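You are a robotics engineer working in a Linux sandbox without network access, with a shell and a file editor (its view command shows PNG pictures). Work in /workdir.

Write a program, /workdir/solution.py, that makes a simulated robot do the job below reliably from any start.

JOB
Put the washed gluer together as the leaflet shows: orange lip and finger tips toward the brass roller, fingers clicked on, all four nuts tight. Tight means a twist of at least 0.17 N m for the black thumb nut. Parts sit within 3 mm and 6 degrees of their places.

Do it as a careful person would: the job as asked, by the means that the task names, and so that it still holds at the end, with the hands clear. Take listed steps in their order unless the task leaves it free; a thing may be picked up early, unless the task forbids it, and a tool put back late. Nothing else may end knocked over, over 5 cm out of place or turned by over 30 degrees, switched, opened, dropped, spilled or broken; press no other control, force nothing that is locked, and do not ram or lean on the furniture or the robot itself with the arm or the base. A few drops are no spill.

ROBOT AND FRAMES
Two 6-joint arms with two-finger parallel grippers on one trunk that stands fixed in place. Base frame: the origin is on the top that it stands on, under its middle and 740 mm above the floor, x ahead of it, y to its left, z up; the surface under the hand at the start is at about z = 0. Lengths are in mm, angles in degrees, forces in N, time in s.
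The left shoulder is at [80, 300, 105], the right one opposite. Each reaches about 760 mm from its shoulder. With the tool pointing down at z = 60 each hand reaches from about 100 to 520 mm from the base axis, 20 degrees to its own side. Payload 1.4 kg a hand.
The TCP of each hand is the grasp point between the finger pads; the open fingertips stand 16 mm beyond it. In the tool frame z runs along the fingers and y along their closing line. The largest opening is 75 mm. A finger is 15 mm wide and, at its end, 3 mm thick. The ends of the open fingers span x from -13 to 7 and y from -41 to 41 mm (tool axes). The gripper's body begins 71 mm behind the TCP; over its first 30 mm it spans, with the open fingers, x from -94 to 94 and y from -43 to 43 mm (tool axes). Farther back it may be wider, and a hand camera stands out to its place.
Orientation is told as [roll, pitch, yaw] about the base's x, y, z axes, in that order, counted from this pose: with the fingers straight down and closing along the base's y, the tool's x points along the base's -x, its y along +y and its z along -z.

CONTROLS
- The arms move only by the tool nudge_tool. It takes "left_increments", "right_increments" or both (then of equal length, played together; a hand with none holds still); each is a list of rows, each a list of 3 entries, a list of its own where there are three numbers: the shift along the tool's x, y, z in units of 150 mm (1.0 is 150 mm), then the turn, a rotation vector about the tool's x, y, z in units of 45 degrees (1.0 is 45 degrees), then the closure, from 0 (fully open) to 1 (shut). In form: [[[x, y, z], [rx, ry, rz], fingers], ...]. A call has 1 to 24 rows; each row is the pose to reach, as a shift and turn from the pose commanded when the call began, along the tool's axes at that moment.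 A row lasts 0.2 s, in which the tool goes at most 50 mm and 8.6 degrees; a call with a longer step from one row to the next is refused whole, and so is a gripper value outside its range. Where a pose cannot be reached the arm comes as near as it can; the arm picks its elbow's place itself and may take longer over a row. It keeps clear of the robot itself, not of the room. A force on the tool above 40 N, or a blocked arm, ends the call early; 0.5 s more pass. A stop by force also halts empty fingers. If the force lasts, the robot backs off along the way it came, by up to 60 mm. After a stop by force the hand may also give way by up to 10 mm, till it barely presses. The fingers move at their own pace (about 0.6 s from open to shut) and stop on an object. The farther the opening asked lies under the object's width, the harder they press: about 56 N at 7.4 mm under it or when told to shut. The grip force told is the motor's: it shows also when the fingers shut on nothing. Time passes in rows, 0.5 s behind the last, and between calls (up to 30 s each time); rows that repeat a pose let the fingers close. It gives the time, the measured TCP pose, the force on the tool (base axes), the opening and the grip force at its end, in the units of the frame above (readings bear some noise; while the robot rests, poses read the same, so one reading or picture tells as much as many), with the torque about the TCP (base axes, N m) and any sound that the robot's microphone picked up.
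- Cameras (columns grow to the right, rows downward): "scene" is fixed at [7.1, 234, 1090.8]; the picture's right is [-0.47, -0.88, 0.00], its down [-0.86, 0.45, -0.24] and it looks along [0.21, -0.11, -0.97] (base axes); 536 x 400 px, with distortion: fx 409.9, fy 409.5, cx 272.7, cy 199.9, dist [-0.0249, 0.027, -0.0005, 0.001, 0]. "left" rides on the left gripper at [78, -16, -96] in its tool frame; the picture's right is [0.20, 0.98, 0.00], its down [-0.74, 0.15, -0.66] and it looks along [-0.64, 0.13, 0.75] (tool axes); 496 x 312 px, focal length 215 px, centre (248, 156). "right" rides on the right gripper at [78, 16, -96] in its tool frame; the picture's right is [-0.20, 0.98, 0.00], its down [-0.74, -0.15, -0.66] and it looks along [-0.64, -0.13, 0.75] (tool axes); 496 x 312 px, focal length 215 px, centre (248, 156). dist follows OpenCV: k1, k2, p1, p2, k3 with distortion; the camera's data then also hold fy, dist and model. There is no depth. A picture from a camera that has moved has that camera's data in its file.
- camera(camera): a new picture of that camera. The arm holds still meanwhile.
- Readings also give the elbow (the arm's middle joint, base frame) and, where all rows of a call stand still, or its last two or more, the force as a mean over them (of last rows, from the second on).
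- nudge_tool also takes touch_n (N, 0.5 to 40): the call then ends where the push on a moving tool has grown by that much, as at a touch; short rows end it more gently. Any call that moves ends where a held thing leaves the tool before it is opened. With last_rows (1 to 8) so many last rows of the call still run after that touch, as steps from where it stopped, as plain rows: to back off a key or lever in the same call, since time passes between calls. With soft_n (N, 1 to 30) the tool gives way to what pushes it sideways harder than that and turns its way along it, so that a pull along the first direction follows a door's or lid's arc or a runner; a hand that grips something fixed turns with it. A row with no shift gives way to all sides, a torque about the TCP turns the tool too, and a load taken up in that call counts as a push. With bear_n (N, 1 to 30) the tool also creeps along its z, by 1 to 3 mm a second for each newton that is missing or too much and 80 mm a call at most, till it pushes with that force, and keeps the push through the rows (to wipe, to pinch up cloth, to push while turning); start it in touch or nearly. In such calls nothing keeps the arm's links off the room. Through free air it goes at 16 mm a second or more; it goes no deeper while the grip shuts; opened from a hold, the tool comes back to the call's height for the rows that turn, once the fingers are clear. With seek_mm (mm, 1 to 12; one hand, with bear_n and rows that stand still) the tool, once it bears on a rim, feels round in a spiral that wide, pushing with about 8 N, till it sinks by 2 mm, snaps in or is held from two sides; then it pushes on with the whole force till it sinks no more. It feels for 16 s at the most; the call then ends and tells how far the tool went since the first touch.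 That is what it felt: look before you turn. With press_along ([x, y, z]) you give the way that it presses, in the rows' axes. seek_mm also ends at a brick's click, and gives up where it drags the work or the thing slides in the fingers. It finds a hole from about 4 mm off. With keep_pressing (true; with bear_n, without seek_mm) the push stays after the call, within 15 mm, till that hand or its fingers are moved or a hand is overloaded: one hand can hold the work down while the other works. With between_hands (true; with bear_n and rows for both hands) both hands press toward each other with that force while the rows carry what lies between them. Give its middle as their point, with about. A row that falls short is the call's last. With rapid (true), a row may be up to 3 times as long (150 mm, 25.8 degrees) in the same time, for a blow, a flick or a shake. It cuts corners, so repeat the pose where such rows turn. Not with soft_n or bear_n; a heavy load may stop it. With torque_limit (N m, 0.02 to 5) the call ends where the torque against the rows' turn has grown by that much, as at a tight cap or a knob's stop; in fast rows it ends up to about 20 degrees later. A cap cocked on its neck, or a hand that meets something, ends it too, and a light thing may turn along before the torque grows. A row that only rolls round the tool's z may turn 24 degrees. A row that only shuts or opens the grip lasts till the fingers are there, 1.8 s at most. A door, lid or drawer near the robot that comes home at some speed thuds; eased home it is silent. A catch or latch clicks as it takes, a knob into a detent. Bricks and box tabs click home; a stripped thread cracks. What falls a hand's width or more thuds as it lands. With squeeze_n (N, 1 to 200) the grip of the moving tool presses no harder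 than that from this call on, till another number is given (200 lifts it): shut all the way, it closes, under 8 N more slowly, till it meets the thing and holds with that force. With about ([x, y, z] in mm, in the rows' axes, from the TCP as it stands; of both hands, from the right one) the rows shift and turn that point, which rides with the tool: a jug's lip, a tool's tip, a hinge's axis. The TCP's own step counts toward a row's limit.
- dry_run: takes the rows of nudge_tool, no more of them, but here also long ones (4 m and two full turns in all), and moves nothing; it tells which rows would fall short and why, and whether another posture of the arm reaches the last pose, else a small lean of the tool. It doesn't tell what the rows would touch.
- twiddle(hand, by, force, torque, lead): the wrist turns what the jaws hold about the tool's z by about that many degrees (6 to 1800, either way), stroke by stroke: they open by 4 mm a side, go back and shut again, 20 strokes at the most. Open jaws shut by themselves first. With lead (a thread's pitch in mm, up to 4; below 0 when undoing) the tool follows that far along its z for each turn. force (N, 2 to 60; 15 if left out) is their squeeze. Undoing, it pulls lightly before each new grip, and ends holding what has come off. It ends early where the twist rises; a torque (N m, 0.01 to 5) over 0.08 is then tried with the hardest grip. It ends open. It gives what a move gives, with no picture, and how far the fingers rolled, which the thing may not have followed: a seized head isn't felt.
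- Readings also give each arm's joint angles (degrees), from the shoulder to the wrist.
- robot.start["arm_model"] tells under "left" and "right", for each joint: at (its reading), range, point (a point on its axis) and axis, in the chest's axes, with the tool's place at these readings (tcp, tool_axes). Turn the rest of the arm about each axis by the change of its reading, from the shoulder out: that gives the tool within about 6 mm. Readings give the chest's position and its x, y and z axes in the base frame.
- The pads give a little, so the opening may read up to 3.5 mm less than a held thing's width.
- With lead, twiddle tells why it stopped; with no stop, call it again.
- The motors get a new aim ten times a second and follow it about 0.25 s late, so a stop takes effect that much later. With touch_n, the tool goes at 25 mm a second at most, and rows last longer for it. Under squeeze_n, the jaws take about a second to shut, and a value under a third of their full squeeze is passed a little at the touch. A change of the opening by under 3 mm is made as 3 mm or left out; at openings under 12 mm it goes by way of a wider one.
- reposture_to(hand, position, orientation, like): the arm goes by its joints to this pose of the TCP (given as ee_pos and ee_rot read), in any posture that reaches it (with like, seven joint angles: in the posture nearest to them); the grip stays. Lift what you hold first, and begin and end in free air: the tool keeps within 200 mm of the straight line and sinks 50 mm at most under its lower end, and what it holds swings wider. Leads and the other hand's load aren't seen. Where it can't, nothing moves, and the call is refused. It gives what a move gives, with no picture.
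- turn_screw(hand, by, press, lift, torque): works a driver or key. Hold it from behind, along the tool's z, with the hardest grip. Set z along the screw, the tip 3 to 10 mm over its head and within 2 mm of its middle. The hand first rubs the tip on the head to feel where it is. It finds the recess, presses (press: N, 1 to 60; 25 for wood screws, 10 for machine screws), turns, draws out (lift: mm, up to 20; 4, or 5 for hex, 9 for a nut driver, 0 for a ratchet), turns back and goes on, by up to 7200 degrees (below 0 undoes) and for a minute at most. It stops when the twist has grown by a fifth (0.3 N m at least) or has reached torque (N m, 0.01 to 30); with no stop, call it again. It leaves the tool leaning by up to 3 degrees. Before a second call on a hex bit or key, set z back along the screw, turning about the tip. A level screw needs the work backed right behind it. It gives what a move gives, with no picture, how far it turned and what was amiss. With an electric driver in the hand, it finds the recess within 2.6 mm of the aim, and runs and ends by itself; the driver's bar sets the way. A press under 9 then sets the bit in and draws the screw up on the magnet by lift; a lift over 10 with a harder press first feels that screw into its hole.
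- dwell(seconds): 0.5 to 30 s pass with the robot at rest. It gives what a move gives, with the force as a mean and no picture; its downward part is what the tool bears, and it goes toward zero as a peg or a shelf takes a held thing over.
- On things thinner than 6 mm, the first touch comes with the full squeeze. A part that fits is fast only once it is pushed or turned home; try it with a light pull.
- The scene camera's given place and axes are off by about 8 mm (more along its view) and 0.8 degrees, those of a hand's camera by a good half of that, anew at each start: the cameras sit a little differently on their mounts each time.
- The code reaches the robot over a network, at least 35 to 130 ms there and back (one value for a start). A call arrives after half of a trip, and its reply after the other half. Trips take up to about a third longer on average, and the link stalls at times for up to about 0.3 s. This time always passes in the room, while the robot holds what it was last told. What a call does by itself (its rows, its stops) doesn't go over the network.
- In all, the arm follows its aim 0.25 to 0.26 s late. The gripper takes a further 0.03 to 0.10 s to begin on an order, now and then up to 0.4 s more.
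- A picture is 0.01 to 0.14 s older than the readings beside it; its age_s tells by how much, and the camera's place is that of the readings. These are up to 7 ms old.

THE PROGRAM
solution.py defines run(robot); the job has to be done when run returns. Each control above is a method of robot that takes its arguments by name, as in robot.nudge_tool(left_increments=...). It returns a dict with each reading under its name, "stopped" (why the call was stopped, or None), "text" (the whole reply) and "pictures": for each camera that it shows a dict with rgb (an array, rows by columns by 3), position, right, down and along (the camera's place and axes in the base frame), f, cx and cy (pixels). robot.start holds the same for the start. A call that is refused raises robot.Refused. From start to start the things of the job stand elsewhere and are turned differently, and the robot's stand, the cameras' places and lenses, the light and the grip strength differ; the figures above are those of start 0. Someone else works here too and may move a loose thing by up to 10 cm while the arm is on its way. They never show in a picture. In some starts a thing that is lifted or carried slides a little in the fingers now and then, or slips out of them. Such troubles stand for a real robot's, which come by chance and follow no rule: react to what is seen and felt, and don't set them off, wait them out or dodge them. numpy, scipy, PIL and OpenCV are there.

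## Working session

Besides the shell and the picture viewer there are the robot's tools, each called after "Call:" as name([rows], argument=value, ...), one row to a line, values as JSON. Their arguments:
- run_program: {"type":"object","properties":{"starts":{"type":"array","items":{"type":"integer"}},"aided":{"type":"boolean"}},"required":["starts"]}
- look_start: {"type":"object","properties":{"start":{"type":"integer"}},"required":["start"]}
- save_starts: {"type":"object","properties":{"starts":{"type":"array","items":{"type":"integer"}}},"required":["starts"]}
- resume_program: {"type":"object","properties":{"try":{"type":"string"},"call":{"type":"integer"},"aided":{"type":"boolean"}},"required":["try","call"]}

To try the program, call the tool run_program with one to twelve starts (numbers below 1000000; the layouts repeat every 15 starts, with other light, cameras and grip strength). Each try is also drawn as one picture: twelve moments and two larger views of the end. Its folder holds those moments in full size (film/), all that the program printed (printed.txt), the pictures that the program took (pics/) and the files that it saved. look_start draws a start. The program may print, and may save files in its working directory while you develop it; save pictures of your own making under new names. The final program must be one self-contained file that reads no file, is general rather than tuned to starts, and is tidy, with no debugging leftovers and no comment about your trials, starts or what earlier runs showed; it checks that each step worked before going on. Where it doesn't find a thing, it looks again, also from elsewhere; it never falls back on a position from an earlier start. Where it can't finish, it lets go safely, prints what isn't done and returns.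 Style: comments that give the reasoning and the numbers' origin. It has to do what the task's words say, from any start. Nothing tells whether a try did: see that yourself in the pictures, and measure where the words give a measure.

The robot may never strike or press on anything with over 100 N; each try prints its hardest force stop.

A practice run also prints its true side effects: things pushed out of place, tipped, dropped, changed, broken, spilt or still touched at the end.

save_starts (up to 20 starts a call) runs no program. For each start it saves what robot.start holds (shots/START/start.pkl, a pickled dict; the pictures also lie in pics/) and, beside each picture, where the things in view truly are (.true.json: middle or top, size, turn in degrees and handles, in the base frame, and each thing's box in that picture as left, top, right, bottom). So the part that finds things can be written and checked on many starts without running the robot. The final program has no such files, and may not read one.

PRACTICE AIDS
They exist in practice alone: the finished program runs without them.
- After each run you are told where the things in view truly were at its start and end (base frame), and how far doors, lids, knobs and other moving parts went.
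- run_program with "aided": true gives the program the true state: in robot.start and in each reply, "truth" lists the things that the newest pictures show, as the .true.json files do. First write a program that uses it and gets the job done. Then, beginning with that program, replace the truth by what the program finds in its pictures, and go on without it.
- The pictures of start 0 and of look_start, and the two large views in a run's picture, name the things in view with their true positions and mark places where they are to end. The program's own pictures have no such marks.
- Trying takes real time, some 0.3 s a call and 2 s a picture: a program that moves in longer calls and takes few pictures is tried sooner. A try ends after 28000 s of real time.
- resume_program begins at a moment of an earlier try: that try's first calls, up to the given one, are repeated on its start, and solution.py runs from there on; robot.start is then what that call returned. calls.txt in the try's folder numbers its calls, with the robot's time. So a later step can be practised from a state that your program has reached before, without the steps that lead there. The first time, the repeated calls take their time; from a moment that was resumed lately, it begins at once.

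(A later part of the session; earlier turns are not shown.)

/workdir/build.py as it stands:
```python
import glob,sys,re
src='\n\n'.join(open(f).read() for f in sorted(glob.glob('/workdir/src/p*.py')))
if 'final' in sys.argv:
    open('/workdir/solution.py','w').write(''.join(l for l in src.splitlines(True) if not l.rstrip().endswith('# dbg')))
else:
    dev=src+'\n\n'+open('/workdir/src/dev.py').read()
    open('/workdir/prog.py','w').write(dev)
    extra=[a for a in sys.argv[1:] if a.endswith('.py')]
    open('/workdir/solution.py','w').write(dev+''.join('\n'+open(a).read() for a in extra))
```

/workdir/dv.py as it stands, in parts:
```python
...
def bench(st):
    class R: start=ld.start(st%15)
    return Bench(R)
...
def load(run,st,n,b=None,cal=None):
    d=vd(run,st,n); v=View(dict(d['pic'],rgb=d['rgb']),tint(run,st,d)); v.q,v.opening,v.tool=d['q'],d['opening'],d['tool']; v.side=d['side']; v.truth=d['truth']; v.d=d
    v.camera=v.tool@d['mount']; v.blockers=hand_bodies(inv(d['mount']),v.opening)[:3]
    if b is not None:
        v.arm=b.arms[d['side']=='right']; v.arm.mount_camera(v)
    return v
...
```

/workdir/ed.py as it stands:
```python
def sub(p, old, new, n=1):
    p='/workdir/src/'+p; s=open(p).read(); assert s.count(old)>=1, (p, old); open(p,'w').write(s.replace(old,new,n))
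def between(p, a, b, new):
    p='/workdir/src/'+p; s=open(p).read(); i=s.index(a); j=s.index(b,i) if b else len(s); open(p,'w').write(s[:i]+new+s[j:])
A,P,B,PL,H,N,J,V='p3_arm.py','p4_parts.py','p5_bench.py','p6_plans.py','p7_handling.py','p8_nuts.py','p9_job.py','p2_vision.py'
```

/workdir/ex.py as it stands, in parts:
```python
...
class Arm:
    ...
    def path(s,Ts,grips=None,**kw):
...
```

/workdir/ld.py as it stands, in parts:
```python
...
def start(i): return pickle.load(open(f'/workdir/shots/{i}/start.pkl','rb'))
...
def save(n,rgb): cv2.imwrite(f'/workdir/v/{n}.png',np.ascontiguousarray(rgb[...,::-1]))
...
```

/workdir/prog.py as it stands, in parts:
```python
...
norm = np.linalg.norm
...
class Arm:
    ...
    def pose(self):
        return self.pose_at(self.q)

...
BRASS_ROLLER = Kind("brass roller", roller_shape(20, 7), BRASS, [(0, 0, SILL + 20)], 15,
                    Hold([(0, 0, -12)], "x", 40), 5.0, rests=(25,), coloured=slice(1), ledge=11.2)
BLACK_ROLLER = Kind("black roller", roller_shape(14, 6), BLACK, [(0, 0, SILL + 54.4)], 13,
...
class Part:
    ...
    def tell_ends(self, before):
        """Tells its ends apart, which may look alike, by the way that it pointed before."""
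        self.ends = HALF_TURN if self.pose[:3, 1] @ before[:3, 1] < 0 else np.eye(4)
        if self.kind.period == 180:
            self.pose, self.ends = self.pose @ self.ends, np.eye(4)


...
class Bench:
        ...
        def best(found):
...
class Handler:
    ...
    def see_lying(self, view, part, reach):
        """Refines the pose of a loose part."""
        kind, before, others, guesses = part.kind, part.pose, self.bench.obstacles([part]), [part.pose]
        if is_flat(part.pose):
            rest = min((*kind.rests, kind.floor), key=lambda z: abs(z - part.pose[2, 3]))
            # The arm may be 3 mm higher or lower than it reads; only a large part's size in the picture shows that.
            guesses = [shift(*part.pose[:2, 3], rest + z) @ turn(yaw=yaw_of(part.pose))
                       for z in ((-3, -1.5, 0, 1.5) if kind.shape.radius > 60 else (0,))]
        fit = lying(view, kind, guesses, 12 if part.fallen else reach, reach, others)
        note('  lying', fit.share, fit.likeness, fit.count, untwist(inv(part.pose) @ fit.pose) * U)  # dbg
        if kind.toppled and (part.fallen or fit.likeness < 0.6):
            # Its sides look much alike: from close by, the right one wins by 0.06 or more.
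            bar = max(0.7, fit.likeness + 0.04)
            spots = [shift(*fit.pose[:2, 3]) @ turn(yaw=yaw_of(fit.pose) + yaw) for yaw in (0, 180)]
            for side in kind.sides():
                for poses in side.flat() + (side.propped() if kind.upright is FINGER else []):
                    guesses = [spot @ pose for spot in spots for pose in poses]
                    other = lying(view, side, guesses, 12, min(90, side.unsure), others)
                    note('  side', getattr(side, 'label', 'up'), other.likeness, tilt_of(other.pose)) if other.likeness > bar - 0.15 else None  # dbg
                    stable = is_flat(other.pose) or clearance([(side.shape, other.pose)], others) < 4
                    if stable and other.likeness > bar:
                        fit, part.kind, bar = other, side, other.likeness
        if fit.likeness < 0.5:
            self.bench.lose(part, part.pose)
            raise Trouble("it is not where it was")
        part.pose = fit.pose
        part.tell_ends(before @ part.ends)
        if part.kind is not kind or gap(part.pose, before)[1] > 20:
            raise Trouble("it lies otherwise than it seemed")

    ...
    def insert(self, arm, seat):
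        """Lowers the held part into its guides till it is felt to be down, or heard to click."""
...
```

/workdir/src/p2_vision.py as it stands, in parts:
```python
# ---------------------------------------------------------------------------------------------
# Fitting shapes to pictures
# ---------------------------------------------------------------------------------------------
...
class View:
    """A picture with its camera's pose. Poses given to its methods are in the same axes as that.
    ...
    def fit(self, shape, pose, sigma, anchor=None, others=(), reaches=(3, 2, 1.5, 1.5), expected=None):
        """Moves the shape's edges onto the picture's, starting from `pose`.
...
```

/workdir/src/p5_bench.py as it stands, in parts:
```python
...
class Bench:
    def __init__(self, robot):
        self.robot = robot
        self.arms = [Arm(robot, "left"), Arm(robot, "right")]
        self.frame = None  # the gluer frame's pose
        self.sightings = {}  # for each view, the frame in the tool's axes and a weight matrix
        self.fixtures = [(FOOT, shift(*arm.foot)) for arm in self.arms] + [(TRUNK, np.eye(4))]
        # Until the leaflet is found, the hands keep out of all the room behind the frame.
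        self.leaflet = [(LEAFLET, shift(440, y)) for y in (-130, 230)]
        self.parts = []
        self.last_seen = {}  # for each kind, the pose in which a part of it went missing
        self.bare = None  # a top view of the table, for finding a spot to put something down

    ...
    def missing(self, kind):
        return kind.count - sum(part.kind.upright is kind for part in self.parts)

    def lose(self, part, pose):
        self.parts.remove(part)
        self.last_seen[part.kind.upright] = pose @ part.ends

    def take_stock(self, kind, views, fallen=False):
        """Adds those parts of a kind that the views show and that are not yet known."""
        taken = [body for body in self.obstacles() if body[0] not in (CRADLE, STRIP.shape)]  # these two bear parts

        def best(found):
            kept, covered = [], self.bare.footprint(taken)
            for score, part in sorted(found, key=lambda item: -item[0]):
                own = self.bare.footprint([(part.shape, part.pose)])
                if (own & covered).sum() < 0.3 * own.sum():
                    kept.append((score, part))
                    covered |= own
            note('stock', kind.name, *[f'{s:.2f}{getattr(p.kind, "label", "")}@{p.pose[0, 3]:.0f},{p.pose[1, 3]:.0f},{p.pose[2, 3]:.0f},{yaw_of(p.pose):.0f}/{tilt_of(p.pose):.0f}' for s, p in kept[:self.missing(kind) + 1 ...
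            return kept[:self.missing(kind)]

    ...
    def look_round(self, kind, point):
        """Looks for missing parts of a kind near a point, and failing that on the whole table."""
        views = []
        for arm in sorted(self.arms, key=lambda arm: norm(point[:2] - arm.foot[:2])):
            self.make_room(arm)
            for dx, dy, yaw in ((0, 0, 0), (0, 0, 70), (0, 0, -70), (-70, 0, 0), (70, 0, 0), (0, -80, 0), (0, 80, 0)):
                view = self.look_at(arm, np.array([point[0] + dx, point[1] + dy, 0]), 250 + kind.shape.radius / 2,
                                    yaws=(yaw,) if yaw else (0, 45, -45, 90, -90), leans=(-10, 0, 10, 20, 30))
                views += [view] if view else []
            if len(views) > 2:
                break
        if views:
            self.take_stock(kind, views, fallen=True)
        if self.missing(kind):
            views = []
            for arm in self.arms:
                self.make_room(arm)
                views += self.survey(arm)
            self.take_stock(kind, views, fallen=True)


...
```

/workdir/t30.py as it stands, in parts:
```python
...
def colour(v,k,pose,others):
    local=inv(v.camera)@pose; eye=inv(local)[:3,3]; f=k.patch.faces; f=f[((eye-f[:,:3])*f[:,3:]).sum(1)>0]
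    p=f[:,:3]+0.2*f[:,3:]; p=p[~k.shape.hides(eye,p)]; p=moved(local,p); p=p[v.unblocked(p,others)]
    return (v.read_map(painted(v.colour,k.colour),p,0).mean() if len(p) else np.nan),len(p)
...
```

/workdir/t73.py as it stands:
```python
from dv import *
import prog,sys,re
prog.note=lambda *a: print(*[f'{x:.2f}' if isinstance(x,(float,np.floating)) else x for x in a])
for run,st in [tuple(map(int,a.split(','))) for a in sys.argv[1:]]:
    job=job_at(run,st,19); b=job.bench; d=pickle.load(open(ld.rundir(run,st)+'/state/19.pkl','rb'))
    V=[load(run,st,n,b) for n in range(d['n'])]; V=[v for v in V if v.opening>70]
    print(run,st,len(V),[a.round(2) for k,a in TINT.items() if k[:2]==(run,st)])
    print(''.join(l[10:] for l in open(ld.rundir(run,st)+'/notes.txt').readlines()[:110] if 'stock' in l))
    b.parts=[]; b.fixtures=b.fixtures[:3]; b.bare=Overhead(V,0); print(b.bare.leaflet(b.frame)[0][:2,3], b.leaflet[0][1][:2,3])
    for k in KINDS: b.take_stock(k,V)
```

```bash
cd /workdir && export OMP_NUM_THREADS=1 OPENBLAS_NUM_THREADS=1 && cat > /tmp/ed1.py <<'E'
import sys; sys.path.insert(0,'/workdir')
from ed import *
sub(B, '''        self.last_seen = {}  # for each kind, the pose in which a part of it went missing
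''', '''        self.last_seen = {}  # for each kind, the pose in which a part of it last went missing
        self.losses = []  # (kind, point) for every time that happened
''')
sub(B, '''        self.last_seen[part.kind.upright] = pose @ part.ends
''', '''        self.last_seen[part.kind.upright] = pose @ part.ends
        self.losses.append((part.kind.upright, pose[:3, 3]))

    def doubts(self, kind, point):
        """How often a part has gone missing at this spot. What is found there again and again may be a look-alike."""
        return sum(each is kind and norm(spot - point) < 10 for each, spot in self.losses)
''')
sub(B, '''sorted(found, key=lambda item: -item[0]):
                own''', '''sorted(found, key=lambda item: 0.1 * self.doubts(kind, item[1].pose[:3, 3]) - item[0]):
                own''')
sub(B, '''        if views:
            self.take_stock(kind, views, fallen=True)
        if self.missing(kind):
            views = []
''', '''        if views and self.doubts(kind, point) < 3:
            self.take_stock(kind, views, fallen=True)
        if self.missing(kind):
''')
sub(P, '''5.0, rests=(25,), coloured=slice(1), ledge=11.2)''', '''5.0, rests=(25,), coloured=slice(1), ledge=11.2, least=0.5)''')
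E
python3 /tmp/ed1.py && python3 build.py && sed -n '/def take_stock/,/^def frame_guesses/p' src/p5_bench.py
```

```text
    def take_stock(self, kind, views, fallen=False):
        """Adds those parts of a kind that the views show and that are not yet known."""
        taken = [body for body in self.obstacles() if body[0] not in (CRADLE, STRIP.shape)]  # these two bear parts

        def best(found):
            kept, covered = [], self.bare.footprint(taken)
            for score, part in sorted(found, key=lambda item: 0.1 * self.doubts(kind, item[1].pose[:3, 3]) - item[0]):
                own = self.bare.footprint([(part.shape, part.pose)])
                if (own & covered).sum() < 0.3 * own.sum():
                    kept.append((score, part))
                    covered |= own
            note('stock', kind.name, *[f'{s:.2f}{getattr(p.kind, "label", "")}@{p.pose[0, 3]:.0f},{p.pose[1, 3]:.0f},{p.pose[2, 3]:.0f},{yaw_of(p.pose):.0f}/{tilt_of(p.pose):.0f}' for s, p in kept[:self.missing(kind) + 1]])  # dbg
            return kept[:self.missing(kind)]

        def find(side, lies):
            return search(side, views, taken, self.screens(), lies)

        if fallen:
            found = [each for side in kind.sides() for each in find(side, side.flat())]
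            if sum(score > 0.8 for score, _ in best(found)) < self.missing(kind):
                found += [each for side in kind.sides() for each in find(side, side.propped())]
        else:
            found = find(kind, [[shift(z=z)] for z in kind.rests])
        for score, part in best(found):
            if score > kind.least:
                part.fallen = fallen
                part.tell_ends(self.last_seen.get(kind, self.frame))
                self.parts.append(part)

    def look_round(self, kind, point):
        """Looks for missing parts of a kind near a point, and failing that on the whole table."""
        views = []
        for arm in sorted(self.arms, key=lambda arm: norm(point[:2] - arm.foot[:2])):
            self.make_room(arm)
            for dx, dy, yaw in ((0, 0, 0), (0, 0, 70), (0, 0, -70), (-70, 0, 0), (70, 0, 0), (0, -80, 0), (0, 80, 0)):
                view = self.look_at(arm, np.array([point[0] + dx, point[1] + dy, 0]), 250 + kind.shape.radius / 2,
                                    yaws=(yaw,) if yaw else (0, 45, -45, 90, -90), leans=(-10, 0, 10, 20, 30))
                views += [view] if view else []
            if len(views) > 2:
                break
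        if views and self.doubts(kind, point) < 3:
            self.take_stock(kind, views, fallen=True)
        if self.missing(kind):
            for arm in self.arms:
                self.make_room(arm)
                views += self.survey(arm)
            self.take_stock(kind, views, fallen=True)


def frame_guesses(view):
```

```bash
cd /workdir && export OMP_NUM_THREADS=1 OPENBLAS_NUM_THREADS=1 && cat > /tmp/ed1.py <<'E'
import sys; sys.path.insert(0,'/workdir')
from ed import *
sub(B, '''        self.losses = []  # (kind, point) for every time that happened
''', '''        self.misses = []  # (kind, point) wherever a close look did not show what was seen from afar
''')
sub(B, '''        self.losses.append((part.kind.upright, pose[:3, 3]))
''', '')
sub(B, '''        """How often a part has gone missing at this spot. What is found there again and again may be a look-alike."""
        return sum(each is kind and norm(spot - point) < 10 for each, spot in self.losses)
''', '''        """How often a close look has missed a part at this spot. What is still found there may be a look-alike."""
        return sum(each is kind and norm(spot - point) < 10 for each, spot in self.misses)
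''')
sub(H, '''        if fit.likeness < 0.5:
''', '''        if fit.likeness < 0.5:
            self.bench.misses.append((kind.upright, part.pose[:3, 3]))
''')
sub(B, '''                if (own & covered).sum() < 0.3 * own.sum():
''', '''                if score > kind.least and (own & covered).sum() < 0.3 * own.sum():
''')
sub(B, '''for s, p in kept[:self.missing(kind) + 1]])  # dbg
''', '''for s, p in kept[:self.missing(kind) + 1]], '| below', max([s for s, p in found if s <= kind.least] + [0.0]))  # dbg
''')
sub(B, '''        for score, part in best(found):
            if score > kind.least:
                part.fallen = fallen
                part.tell_ends(self.last_seen.get(kind, self.frame))
                self.parts.append(part)
''', '''        for _, part in best(found):
            part.fallen = fallen
            part.tell_ends(self.last_seen.get(kind, self.frame))
            self.parts.append(part)
''')
sub(B, "self.doubts(kind, point) < 3", "self.doubts(kind, point) < 2")
E
python3 /tmp/ed1.py && python3 build.py && python3 t73.py 35,66 | tail -12
```

```text
stock glue pan 0.99@152,270,-1,-2/0 | below 0.41
stock brass roller 0.82@298,322,24,1/0 | below 0.48
stock black roller 0.82@371,321,24,1/0 | below 0.00
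stock wiper bar 0.99@255,-190,-0,-3/0 | below 0.39
stock feed plate 0.89@84,-109,-0,-1/0 | below 0.63
stock peg bar 0.87@340,-201,0,8/0 | below 0.54
stock strip 0.98@216,-172,-0,2/0 | below 0.41
stock red cap 0.98@331,-391,-0,16/0 0.97@400,468,-0,159/0 | below 0.00
stock bronze bearing 0.93@199,402,-0,-9/0 0.83@97,454,-0,168/0 | below 0.46
stock nylon bearing 0.89@227,-347,0,173/0 0.85@467,-218,0,28/0 | below 0.48
stock brass finger 0.97@405,-215,-0,63/0 0.96@464,-81,-0,77/0 0.91@389,-118,-0,106/0 | below 0.33
stock thumb nut 0.98@235,238,0,-0/0 0.96@203,110,0,-0/0 0.94@128,60,0,0/0 0.81@151,3,-0,-0/0 | below 0.34
```

Call:
save_starts(starts=[5020,5021,5022,5023,5024,5025,5026,5027,5028,5029,5030,5031,5032,5033,5034,5035,5036,5037,5038,5039])

```text
shots/5020: start.pkl, pics/000_scene.true.json, pics/000_right.true.json, pics/000_left.true.json
shots/5021: start.pkl, pics/000_scene.true.json, pics/000_right.true.json, pics/000_left.true.json
shots/5022: start.pkl, pics/000_scene.true.json, pics/000_right.true.json, pics/000_left.true.json
shots/5023: start.pkl, pics/000_scene.true.json, pics/000_right.true.json, pics/000_left.true.json
shots/5024: start.pkl, pics/000_scene.true.json, pics/000_right.true.json, pics/000_left.true.json
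shots/5025: start.pkl, pics/000_scene.true.json, pics/000_right.true.json, pics/000_left.true.json
shots/5026: start.pkl, pics/000_scene.true.json, pics/000_right.true.json, pics/000_left.true.json
shots/5027: start.pkl, pics/000_scene.true.json, pics/000_right.true.json, pics/000_left.true.json
shots/5028: start.pkl, pics/000_scene.true.json, pics/000_right.true.json, pics/000_left.true.json
shots/5029: start.pkl, pics/000_scene.true.json, pics/000_right.true.json, pics/000_left.true.json
shots/5030: start.pkl, pics/000_scene.true.json, pics/000_right.true.json, pics/000_left.true.json
shots/5031: start.pkl, pics/000_scene.true.json, pics/000_right.true.json, pics/000_left.true.json
shots/5032: start.pkl, pics/000_scene.true.json, pics/000_right.true.json, pics/000_left.true.json
shots/5033: start.pkl, pics/000_scene.true.json, pics/000_right.true.json, pics/000_left.true.json
shots/5034: start.pkl, pics/000_scene.true.json, pics/000_right.true.json, pics/000_left.true.json
shots/5035: start.pkl, pics/000_scene.true.json, pics/000_right.true.json, pics/000_left.true.json
shots/5036: start.pkl, pics/000_scene.true.json, pics/000_right.true.json, pics/000_left.true.json
shots/5037: start.pkl, pics/000_scene.true.json, pics/000_right.true.json, pics/000_left.true.json
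shots/5038: start.pkl, pics/000_scene.true.json, pics/000_right.true.json, pics/000_left.true.json
shots/5039: start.pkl, pics/000_scene.true.json, pics/000_right.true.json, pics/000_left.true.json
```

Call:
save_starts(starts=[5040,5041,5042,5043,5044,5045,5046,5047,5048,5049,5050,5051,5052,5053,5054,5055,5056,5057,5058,5059])

```text
shots/5040: start.pkl, pics/000_scene.true.json, pics/000_right.true.json, pics/000_left.true.json
shots/5041: start.pkl, pics/000_scene.true.json, pics/000_right.true.json, pics/000_left.true.json
shots/5042: start.pkl, pics/000_scene.true.json, pics/000_right.true.json, pics/000_left.true.json
shots/5043: start.pkl, pics/000_scene.true.json, pics/000_right.true.json, pics/000_left.true.json
shots/5044: start.pkl, pics/000_scene.true.json, pics/000_right.true.json, pics/000_left.true.json
shots/5045: start.pkl, pics/000_scene.true.json, pics/000_right.true.json, pics/000_left.true.json
shots/5046: start.pkl, pics/000_scene.true.json, pics/000_right.true.json, pics/000_left.true.json
shots/5047: start.pkl, pics/000_scene.true.json, pics/000_right.true.json, pics/000_left.true.json
shots/5048: start.pkl, pics/000_scene.true.json, pics/000_right.true.json, pics/000_left.true.json
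shots/5049: start.pkl, pics/000_scene.true.json, pics/000_right.true.json, pics/000_left.true.json
shots/5050: start.pkl, pics/000_scene.true.json, pics/000_right.true.json, pics/000_left.true.json
shots/5051: start.pkl, pics/000_scene.true.json, pics/000_right.true.json, pics/000_left.true.json
shots/5052: start.pkl, pics/000_scene.true.json, pics/000_right.true.json, pics/000_left.true.json
shots/5053: start.pkl, pics/000_scene.true.json, pics/000_right.true.json, pics/000_left.true.json
shots/5054: start.pkl, pics/000_scene.true.json, pics/000_right.true.json, pics/000_left.true.json
shots/5055: start.pkl, pics/000_scene.true.json, pics/000_right.true.json, pics/000_left.true.json
shots/5056: start.pkl, pics/000_scene.true.json, pics/000_right.true.json, pics/000_left.true.json
shots/5057: start.pkl, pics/000_scene.true.json, pics/000_right.true.json, pics/000_left.true.json
shots/5058: start.pkl, pics/000_scene.true.json, pics/000_right.true.json, pics/000_left.true.json
shots/5059: start.pkl, pics/000_scene.true.json, pics/000_right.true.json, pics/000_left.true.json
```

Call:
save_starts(starts=[5060,5061,5062,5063,5064,5065,5066,5067,5068,5069,5070,5071,5072,5073,5074,5075,5076,5077,5078,5079])

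```text
shots/5060: start.pkl, pics/000_scene.true.json, pics/000_right.true.json, pics/000_left.true.json
shots/5061: start.pkl, pics/000_scene.true.json, pics/000_right.true.json, pics/000_left.true.json
shots/5062: start.pkl, pics/000_scene.true.json, pics/000_right.true.json, pics/000_left.true.json
shots/5063: start.pkl, pics/000_scene.true.json, pics/000_right.true.json, pics/000_left.true.json
shots/5064: start.pkl, pics/000_scene.true.json, pics/000_right.true.json, pics/000_left.true.json
shots/5065: start.pkl, pics/000_scene.true.json, pics/000_right.true.json, pics/000_left.true.json
shots/5066: start.pkl, pics/000_scene.true.json, pics/000_right.true.json, pics/000_left.true.json
shots/5067: start.pkl, pics/000_scene.true.json, pics/000_right.true.json, pics/000_left.true.json
shots/5068: start.pkl, pics/000_scene.true.json, pics/000_right.true.json, pics/000_left.true.json
shots/5069: start.pkl, pics/000_scene.true.json, pics/000_right.true.json, pics/000_left.true.json
shots/5070: start.pkl, pics/000_scene.true.json, pics/000_right.true.json, pics/000_left.true.json
shots/5071: start.pkl, pics/000_scene.true.json, pics/000_right.true.json, pics/000_left.true.json
shots/5072: start.pkl, pics/000_scene.true.json, pics/000_right.true.json, pics/000_left.true.json
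shots/5073: start.pkl, pics/000_scene.true.json, pics/000_right.true.json, pics/000_left.true.json
shots/5074: start.pkl, pics/000_scene.true.json, pics/000_right.true.json, pics/000_left.true.json
shots/5075: start.pkl, pics/000_scene.true.json, pics/000_right.true.json, pics/000_left.true.json
shots/5076: start.pkl, pics/000_scene.true.json, pics/000_right.true.json, pics/000_left.true.json
shots/5077: start.pkl, pics/000_scene.true.json, pics/000_right.true.json, pics/000_left.true.json
shots/5078: start.pkl, pics/000_scene.true.json, pics/000_right.true.json, pics/000_left.true.json
shots/5079: start.pkl, pics/000_scene.true.json, pics/000_right.true.json, pics/000_left.true.json
```

Call:
save_starts(starts=[5080,5081,5082,5083,5084,5085,5086,5087,5088,5089,5090,5091,5092,5093,5094,5095,5096,5097,5098,5099])

```text
shots/5080: start.pkl, pics/000_scene.true.json, pics/000_right.true.json, pics/000_left.true.json
shots/5081: start.pkl, pics/000_scene.true.json, pics/000_right.true.json, pics/000_left.true.json
shots/5082: start.pkl, pics/000_scene.true.json, pics/000_right.true.json, pics/000_left.true.json
shots/5083: start.pkl, pics/000_scene.true.json, pics/000_right.true.json, pics/000_left.true.json
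shots/5084: start.pkl, pics/000_scene.true.json, pics/000_right.true.json, pics/000_left.true.json
shots/5085: start.pkl, pics/000_scene.true.json, pics/000_right.true.json, pics/000_left.true.json
shots/5086: start.pkl, pics/000_scene.true.json, pics/000_right.true.json, pics/000_left.true.json
shots/5087: start.pkl, pics/000_scene.true.json, pics/000_right.true.json, pics/000_left.true.json
shots/5088: start.pkl, pics/000_scene.true.json, pics/000_right.true.json, pics/000_left.true.json
shots/5089: start.pkl, pics/000_scene.true.json, pics/000_right.true.json, pics/000_left.true.json
shots/5090: start.pkl, pics/000_scene.true.json, pics/000_right.true.json, pics/000_left.true.json
shots/5091: start.pkl, pics/000_scene.true.json, pics/000_right.true.json, pics/000_left.true.json
shots/5092: start.pkl, pics/000_scene.true.json, pics/000_right.true.json, pics/000_left.true.json
shots/5093: start.pkl, pics/000_scene.true.json, pics/000_right.true.json, pics/000_left.true.json
shots/5094: start.pkl, pics/000_scene.true.json, pics/000_right.true.json, pics/000_left.true.json
shots/5095: start.pkl, pics/000_scene.true.json, pics/000_right.true.json, pics/000_left.true.json
shots/5096: start.pkl, pics/000_scene.true.json, pics/000_right.true.json, pics/000_left.true.json
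shots/5097: start.pkl, pics/000_scene.true.json, pics/000_right.true.json, pics/000_left.true.json
shots/5098: start.pkl, pics/000_scene.true.json, pics/000_right.true.json, pics/000_left.true.json
shots/5099: start.pkl, pics/000_scene.true.json, pics/000_right.true.json, pics/000_left.true.json
```

```bash
cd /workdir && export OMP_NUM_THREADS=1 OPENBLAS_NUM_THREADS=1 && cat > t75.py <<'E'
from dv import *
import glob
R=[];P=[]
for f in sorted(glob.glob('shots/5???/start.pkl'))+['shots/%d/start.pkl'%i for i in range(15)]:
    st=int(f.split('/')[1]); s=pickle.load(open(f,'rb'))
    for side in ('left','right'):
        v=View(s['pictures'][side]); v2=View(s['pictures'][side],v.table); rgb=v.rgb; g=rgb.astype(np.float32)[...,1]
        mask=cv2.erode((np.abs(v2.colour[...,:2]).max(2)<.06).astype(np.uint8),np.ones((7,7)))>0
        grain=(g-cv2.GaussianBlur(g,(0,0),1.5))[mask].std()
        gx=np.hypot(cv2.Sobel(g,5,1,0),cv2.Sobel(g,5,0,1))/8; g2=cv2.GaussianBlur(g,(0,0),2); gy=np.hypot(cv2.Sobel(g2,5,1,0),cv2.Sobel(g2,5,0,1))/8
        R.append((st,side=='right',*v2.table,v2.table[0]+v2.table[1],np.abs(v2.table-v.table)[:2].max(),mask.mean(),grain/np.exp(v2.table[2])*100,np.percentile(gx,99.5)/np.percentile(gy,99.5),s['pictures'][side]['f'])); P.append(rgb)
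R=np.array(R); ext=[]
for k,n in enumerate('redder bluer bright sum change share grain sharp f'.split()):
    o=np.argsort(R[:,k+2]); print(n,np.percentile(R[:,k+2],[0,1,5,50,95,99,100]),'low',[(int(R[i,0]),int(R[i,1])) for i in o[:3]],'high',[(int(R[i,0]),int(R[i,1])) for i in o[-3:]])
    if n in('redder','bright','sharp'): ext+=[o[0],o[-1]]
    if n=='grain': ext+=[o[-1],o[-2]]
    if n=='sharp': ext+=[o[1]]
T=[]
for i in ext:
    im=P[i][::-1,::-1].copy(); cv2.putText(im,f'{R[i,0]:.0f} {R[i,1]:.0f}',(5,20),0,.6,(255,255,0),2); T.append(im)
save('a',tiles(T,3))
E
python3 t75.py
```

```text
redder [-0.26 -0.24 -0.21 -0.16 -0.11 -0.07 -0.05] low [(8, 0), (5091, 0), (5089, 0)] high [(5064, 1), (5056, 1), (5042, 1)]
bluer [-0.25 -0.24 -0.22 -0.16 -0.11 -0.1  -0.09] low [(9, 0), (5013, 0), (5090, 0)] high [(5092, 0), (5084, 0), (5098, 1)]
bright [4.37 4.47 4.53 4.78 5.03 5.11 5.35] low [(5051, 0), (5099, 0), (5095, 0)] high [(5074, 1), (5085, 1), (5074, 0)]
sum [-0.38 -0.38 -0.36 -0.32 -0.28 -0.26 -0.25] low [(5057, 1), (5091, 0), (5015, 0)] high [(5098, 1), (5071, 0), (5, 1)]
change [0. 0. 0. 0. 0. 0. 0.] low [(5081, 1), (5082, 1), (5, 0)] high [(5066, 1), (5067, 1), (1, 0)]
share [0.25 0.26 0.28 0.41 0.54 0.55 0.57] low [(5040, 0), (5085, 0), (5070, 0)] high [(5047, 1), (5046, 1), (5091, 1)]
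grain [0.95 1.02 1.13 1.65 2.4  2.64 3.15] low [(11, 1), (5025, 1), (5079, 1)] high [(5032, 0), (5053, 0), (5099, 0)]
sharp [1.79 1.85 1.94 2.44 3.05 3.3  3.37] low [(5076, 1), (5006, 0), (5048, 0)] high [(5093, 1), (5018, 1), (12, 1)]
f [214.9 214.9 214.9 214.9 214.9 214.9 214.9] low [(5000, 0), (5000, 1), (5001, 0)] high [(13, 1), (14, 0), (14, 1)]
```

View /workdir/v/a.png

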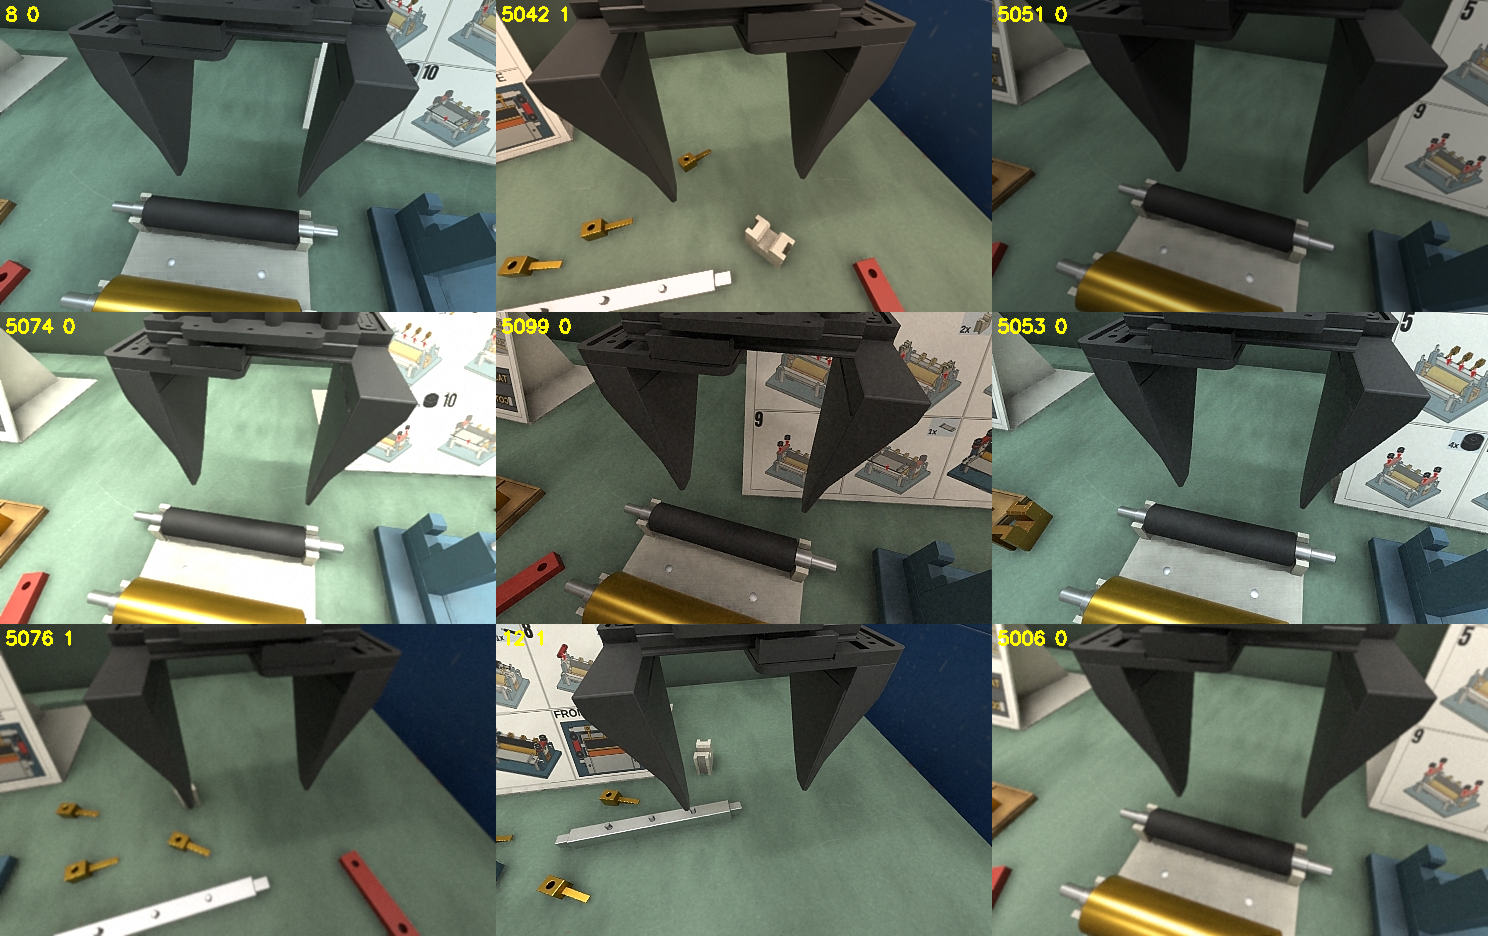

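Call:
run_program(starts=[66,5074,5051,5099,5076])

```text
start 66: the program ran to its end; ended at 3278 s after 2100 calls; force stops 0; side effects: none; picture: runs/041_start66/film.png
truly, at the start (base frame, mm): bronze bearing middle [227.0, 400.0, 15.0], turned -100.0 degrees; red cheek cap middle [428.0, 461.0, 5.0], turned -113.0 degrees; bronze bearing middle [128.0, 450.0, 15.0], turned -110.0 degrees; nylon bearing middle [478.0, -227.0, 16.0], turned -64.0 degrees; red cheek cap middle [337.0, -398.0, 5.0], turned -76.0 degrees; steel glue pan middle [178.0, 269.0, 12.0], turned -94.0 degrees; brass glue roller middle [324.0, 315.0, 25.0], turned -90.0 degrees; black rubber roller middle [396.0, 315.0, 25.0], turned -90.0 degrees; orange wiper bar middle [277.0, -195.0, 8.0], turned -95.0 degrees; peg bar middle [352.0, -207.0, 11.0], turned -84.0 degrees; steel feed plate middle [98.0, -108.0, 7.0], turned -93.0 degrees; black thumb nut middle [258.0, 235.0, 7.0], turned -98.0 degrees; black thumb nut middle [167.0, 3.0, 7.0], turned -84.0 degrees; black thumb nut middle [222.0, 107.0, 7.0], turned -93.0 degrees; black thumb nut middle [146.0, 58.0, 7.0], turned -80.0 degrees; brass stripper finger middle [475.0, -103.0, 7.0], turned -14.0 degrees
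truly, at the end (base frame, mm): bronze bearing middle [355.0, 150.0, 41.0], turned -90.0 degrees; nylon bearing middle [355.0, 150.0, 72.0], turned -90.0 degrees; red cheek cap middle [355.0, 150.0, 95.0], turned -90.0 degrees; bronze bearing middle [355.0, -30.0, 41.0], turned -90.0 degrees; nylon bearing middle [355.0, -30.0, 72.0], turned -90.0 degrees; red cheek cap middle [354.0, -31.0, 95.0], turned -90.0 degrees; steel glue pan middle [355.0, 61.0, 26.0], turned -90.0 degrees; brass glue roller middle [355.0, 61.0, 46.0], turned -90.0 degrees; black rubber roller middle [355.0, 60.0, 80.0], turned -90.0 degrees; orange wiper bar middle [315.0, 60.0, 49.0], turned -90.0 degrees; peg bar middle [405.0, 60.0, 52.0], turned -90.0 degrees; steel feed plate middle [183.0, -162.0, 7.0], turned -93.0 degrees; black thumb nut middle [327.0, -30.0, 106.0], turned 160.0 degrees; black thumb nut middle [383.0, -30.0, 106.0], turned 169.0 degrees; black thumb nut middle [327.0, 150.0, 106.0], turned -18.0 degrees; black thumb nut middle [383.0, 150.0, 106.0], turned 0.0 degrees
Setback with the feed plate: stopped in row 8 (left hand): the held thing left the tool.
Setback with the feed plate: there is no way to take it there.
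Setback with the feed plate: there is no way to take it there.
Setback with the feed plate: there is no way to take it there.
Setback with the feed plate: there is no way to take it there.
Setback with the feed plate: there is no way to take it there.
Setback with the feed plate: there is no way to take it there.
Setback with the feed plate: there is no way to take it there.
Setback with the feed plate: there is no way to take it there.
Setback with the feed plate: there is no way to take it there.
Setback with the feed plate: there is no way to take it there.
Setback with the feed plate: there is no way to take it there.
Setback with the feed plate: there is no way to take it there.
Setback with the feed plate: there is no way to take it there.
Setback with the feed plate: there is no way to take it there.
Setback with the feed plate: there is no way to take it there.
Setback with the feed plate: there is no way to take it there.
Setback with the feed plate: there is no way to take it there.
Setback with the feed plate: there is no way to take it there.
Setback with the feed plate: there is no way to take it there.
Setback with the feed plate: there is no way to take it there.
Setback with the feed plate: there is no way to take it there.
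Setback with the feed plate: there is no way to take it there.
Setback with the feed plate: there is no way to take it there.
Stopped (feed plate: there is no way to take it there). Not done: feed plate

start 5074: the program ran to its end; ended at 2550 s after 1532 calls; force stops 0; side effects: none; picture: runs/041_start5074/film.png
truly, at the start (base frame, mm): bronze bearing middle [253.0, 399.0, 15.0], turned -99.0 degrees; nylon bearing middle [379.0, -282.0, 16.0], turned -79.0 degrees; red cheek cap middle [294.0, 482.0, 5.0], turned -75.0 degrees; bronze bearing middle [211.0, 504.0, 15.0], turned -67.0 degrees; nylon bearing middle [485.0, -356.0, 16.0], turned -68.0 degrees; red cheek cap middle [283.0, -390.0, 5.0], turned -108.0 degrees; steel glue pan middle [213.0, 280.0, 12.0], turned -98.0 degrees; brass glue roller middle [324.0, 315.0, 25.0], turned -90.0 degrees; black rubber roller middle [396.0, 315.0, 25.0], turned -90.0 degrees; orange wiper bar middle [291.0, -208.0, 8.0], turned -91.0 degrees; peg bar middle [453.0, -208.0, 11.0], turned -92.0 degrees; steel feed plate middle [106.0, -103.0, 7.0], turned -85.0 degrees; black thumb nut middle [166.0, 96.0, 7.0], turned -105.0 degrees; black thumb nut middle [224.0, 163.0, 7.0], turned -93.0 degrees; black thumb nut middle [186.0, 45.0, 7.0], turned -118.0 degrees; black thumb nut middle [214.0, -57.0, 7.0], turned -74.0 degrees
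truly, at the end (base frame, mm): bronze bearing middle [355.0, -30.0, 41.0], turned -90.0 degrees; red cheek cap middle [354.0, 149.0, 95.0], turned -90.0 degrees; nylon bearing middle [355.0, -30.0, 72.0], turned -90.0 degrees; red cheek cap middle [354.0, -31.0, 95.0], turned -90.0 degrees; steel glue pan middle [355.0, 61.0, 26.0], turned -90.0 degrees; brass glue roller middle [355.0, 60.0, 46.0], turned -90.0 degrees; black rubber roller middle [355.0, 59.0, 80.0], turned -90.0 degrees; orange wiper bar middle [315.0, 60.0, 49.0], turned -90.0 degrees; peg bar middle [405.0, 60.0, 52.0], turned -90.0 degrees; steel feed plate middle [289.0, 60.0, 70.0], turned -90.0 degrees; black thumb nut middle [327.0, 150.0, 106.0], turned -133.0 degrees; black thumb nut middle [327.0, -30.0, 106.0], turned -151.0 degrees; black thumb nut middle [383.0, 150.0, 106.0], turned -84.0 degrees; black thumb nut middle [383.0, -30.0, 106.0], turned -154.0 degrees; brass stripper finger middle [392.0, 104.0, 64.0], turned -90.0 degrees; brass stripper finger middle [392.0, 60.0, 64.0], turned -90.0 degrees
Setback with the bronze bearing: it is not where it was.
The gluer is put together.

start 5051: the program ran to its end; ended at 2438 s after 1414 calls; force stops 0; side effects: none; picture: runs/041_start5051/film.png
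truly, at the start (base frame, mm): nylon bearing middle [319.0, -331.0, 16.0], turned -89.0 degrees; red cheek cap middle [286.0, 482.0, 5.0], turned -64.0 degrees; bronze bearing middle [143.0, 456.0, 15.0], turned -111.0 degrees; nylon bearing middle [460.0, -340.0, 16.0], turned -76.0 degrees; red cheek cap middle [335.0, -380.0, 5.0], turned -109.0 degrees; steel glue pan middle [205.0, 289.0, 12.0], turned -95.0 degrees; brass glue roller middle [324.0, 315.0, 25.0], turned -90.0 degrees; black rubber roller middle [396.0, 315.0, 25.0], turned -90.0 degrees; orange wiper bar middle [317.0, -206.0, 8.0], turned -91.0 degrees; peg bar middle [369.0, -189.0, 11.0], turned -85.0 degrees; steel feed plate middle [227.0, -191.0, 17.0], turned -96.0 degrees; black thumb nut middle [225.0, 179.0, 7.0], turned -108.0 degrees; black thumb nut middle [170.0, 107.0, 7.0], turned -70.0 degrees; black thumb nut middle [196.0, 45.0, 7.0], turned -93.0 degrees; black thumb nut middle [198.0, -6.0, 7.0], turned -91.0 degrees; brass stripper finger middle [416.0, -106.0, 7.0], turned 10.0 degrees
truly, at the end (base frame, mm): red cheek cap middle [355.0, 150.0, 95.0], turned -90.0 degrees; bronze bearing middle [355.0, -30.0, 41.0], turned -90.0 degrees; nylon bearing middle [355.0, -30.0, 72.0], turned -90.0 degrees; red cheek cap middle [355.0, -29.0, 95.0], turned -90.0 degrees; steel glue pan middle [355.0, 61.0, 26.0], turned -90.0 degrees; brass glue roller middle [355.0, 60.0, 46.0], turned -90.0 degrees; black rubber roller middle [355.0, 60.0, 80.0], turned -90.0 degrees; orange wiper bar middle [315.0, 59.0, 49.0], turned -90.0 degrees; peg bar middle [405.0, 60.0, 52.0], turned -90.0 degrees; steel feed plate middle [289.0, 60.0, 70.0], turned -90.0 degrees; black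 thumb nut middle [327.0, -30.0, 106.0], turned -164.0 degrees; black thumb nut middle [383.0, 150.0, 106.0], turned -36.0 degrees; black thumb nut middle [327.0, 150.0, 106.0], turned -61.0 degrees; black thumb nut middle [383.0, -30.0, 106.0], turned -148.0 degrees; brass stripper finger middle [392.0, 104.0, 64.0], turned -90.0 degrees; brass stripper finger middle [392.0, 60.0, 64.0], turned -90.0 degrees
The gluer is put together.

start 5099: the program ran to its end; ended at 2425 s after 1435 calls; force stops 0; side effects: none; picture: runs/041_start5099/film.png
truly, at the start (base frame, mm): bronze bearing middle [254.0, 411.0, 15.0], turned -53.0 degrees; nylon bearing middle [340.0, -308.0, 16.0], turned -79.0 degrees; red cheek cap middle [304.0, 474.0, 5.0], turned -118.0 degrees; bronze bearing middle [212.0, 477.0, 15.0], turned -105.0 degrees; nylon bearing middle [475.0, -258.0, 16.0], turned -122.0 degrees; red cheek cap middle [165.0, -313.0, 5.0], turned -63.0 degrees; steel glue pan middle [176.0, 290.0, 12.0], turned -102.0 degrees; brass glue roller middle [324.0, 315.0, 25.0], turned -90.0 degrees; black rubber roller middle [396.0, 315.0, 25.0], turned -90.0 degrees; orange wiper bar middle [296.0, -173.0, 8.0], turned -102.0 degrees; peg bar middle [370.0, -175.0, 11.0], turned -87.0 degrees; steel feed plate middle [145.0, -164.0, 7.0], turned -72.0 degrees; black thumb nut middle [150.0, 89.0, 7.0], turned -104.0 degrees; black thumb nut middle [197.0, 119.0, 7.0], turned -96.0 degrees; black thumb nut middle [210.0, 19.0, 7.0], turned -117.0 degrees; black thumb nut middle [180.0, -32.0, 7.0], turned -69.0 degrees
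truly, at the end (base frame, mm): nylon bearing middle [355.0, 150.0, 72.0], turned -90.0 degrees; red cheek cap middle [354.0, 150.0, 95.0], turned -90.0 degrees; bronze bearing middle [355.0, 150.0, 41.0], turned -90.0 degrees; red cheek cap middle [355.0, -31.0, 95.0], turned -90.0 degrees; steel glue pan middle [356.0, 61.0, 26.0], turned -90.0 degrees; brass glue roller middle [355.0, 60.0, 46.0], turned -90.0 degrees; black rubber roller middle [356.0, 61.0, 80.0], turned -90.0 degrees; orange wiper bar middle [315.0, 59.0, 49.0], turned -90.0 degrees; peg bar middle [405.0, 59.0, 52.0], turned -90.0 degrees; steel feed plate middle [289.0, 60.0, 70.0], turned -90.0 degrees; black thumb nut middle [383.0, 150.0, 106.0], turned -70.0 degrees; black thumb nut middle [327.0, 150.0, 106.0], turned -65.0 degrees; black thumb nut middle [327.0, -30.0, 106.0], turned -168.0 degrees; black thumb nut middle [383.0, -30.0, 106.0], turned -119.0 degrees; brass stripper finger middle [393.0, 59.0, 64.0], turned -90.0 degrees; brass stripper finger middle [392.0, 16.0, 64.0], turned -90.0 degrees
The gluer is put together.

start 5076: the program ran to its end; ended at 2845 s after 1646 calls; force stops 0; side effects: none; picture: runs/041_start5076/film.png
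truly, at the start (base frame, mm): bronze bearing middle [227.0, 400.0, 15.0], turned -100.0 degrees; red cheek cap middle [428.0, 461.0, 5.0], turned -113.0 degrees; bronze bearing middle [128.0, 450.0, 15.0], turned -110.0 degrees; nylon bearing middle [478.0, -227.0, 16.0], turned -64.0 degrees; red cheek cap middle [337.0, -398.0, 5.0], turned -76.0 degrees; steel glue pan middle [178.0, 269.0, 12.0], turned -94.0 degrees; brass glue roller middle [324.0, 315.0, 25.0], turned -90.0 degrees; black rubber roller middle [396.0, 315.0, 25.0], turned -90.0 degrees; orange wiper bar middle [277.0, -195.0, 8.0], turned -95.0 degrees; peg bar middle [352.0, -207.0, 11.0], turned -84.0 degrees; steel feed plate middle [98.0, -108.0, 7.0], turned -93.0 degrees; black thumb nut middle [258.0, 235.0, 7.0], turned -98.0 degrees; black thumb nut middle [167.0, 3.0, 7.0], turned -84.0 degrees; black thumb nut middle [222.0, 107.0, 7.0], turned -93.0 degrees; black thumb nut middle [146.0, 58.0, 7.0], turned -80.0 degrees; brass stripper finger middle [475.0, -103.0, 7.0], turned -14.0 degrees
truly, at the end (base frame, mm): bronze bearing middle [355.0, 150.0, 41.0], turned -90.0 degrees; nylon bearing middle [355.0, 150.0, 72.0], turned -90.0 degrees; red cheek cap middle [355.0, 150.0, 95.0], turned -90.0 degrees; bronze bearing middle [354.0, -30.0, 41.0], turned -90.0 degrees; nylon bearing middle [355.0, -30.0, 72.0], turned -90.0 degrees; red cheek cap middle [354.0, -31.0, 95.0], turned -90.0 degrees; steel glue pan middle [355.0, 59.0, 26.0], turned -90.0 degrees; brass glue roller middle [354.0, 59.0, 46.0], turned -90.0 degrees; black rubber roller middle [355.0, 60.0, 80.0], turned -90.0 degrees; orange wiper bar middle [315.0, 61.0, 49.0], turned -90.0 degrees; peg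 bar middle [405.0, 60.0, 52.0], turned -90.0 degrees; steel feed plate middle [289.0, 60.0, 70.0], turned -90.0 degrees; black thumb nut middle [327.0, -30.0, 106.0], turned 155.0 degrees; black thumb nut middle [383.0, -30.0, 106.0], turned 114.0 degrees; black thumb nut middle [327.0, 150.0, 106.0], turned -16.0 degrees; black thumb nut middle [383.0, 150.0, 106.0], turned 0.0 degrees
Setback with the bronze bearing: there is no way to take it there.
Setback with the wiper bar: it is not where it was.
Setback with the wiper bar: it lies otherwise than it seemed.
Setback with the thumb nut: it is not where it was.
Setback with the thumb nut: it lies otherwise than it seemed.
The gluer is put together.
```

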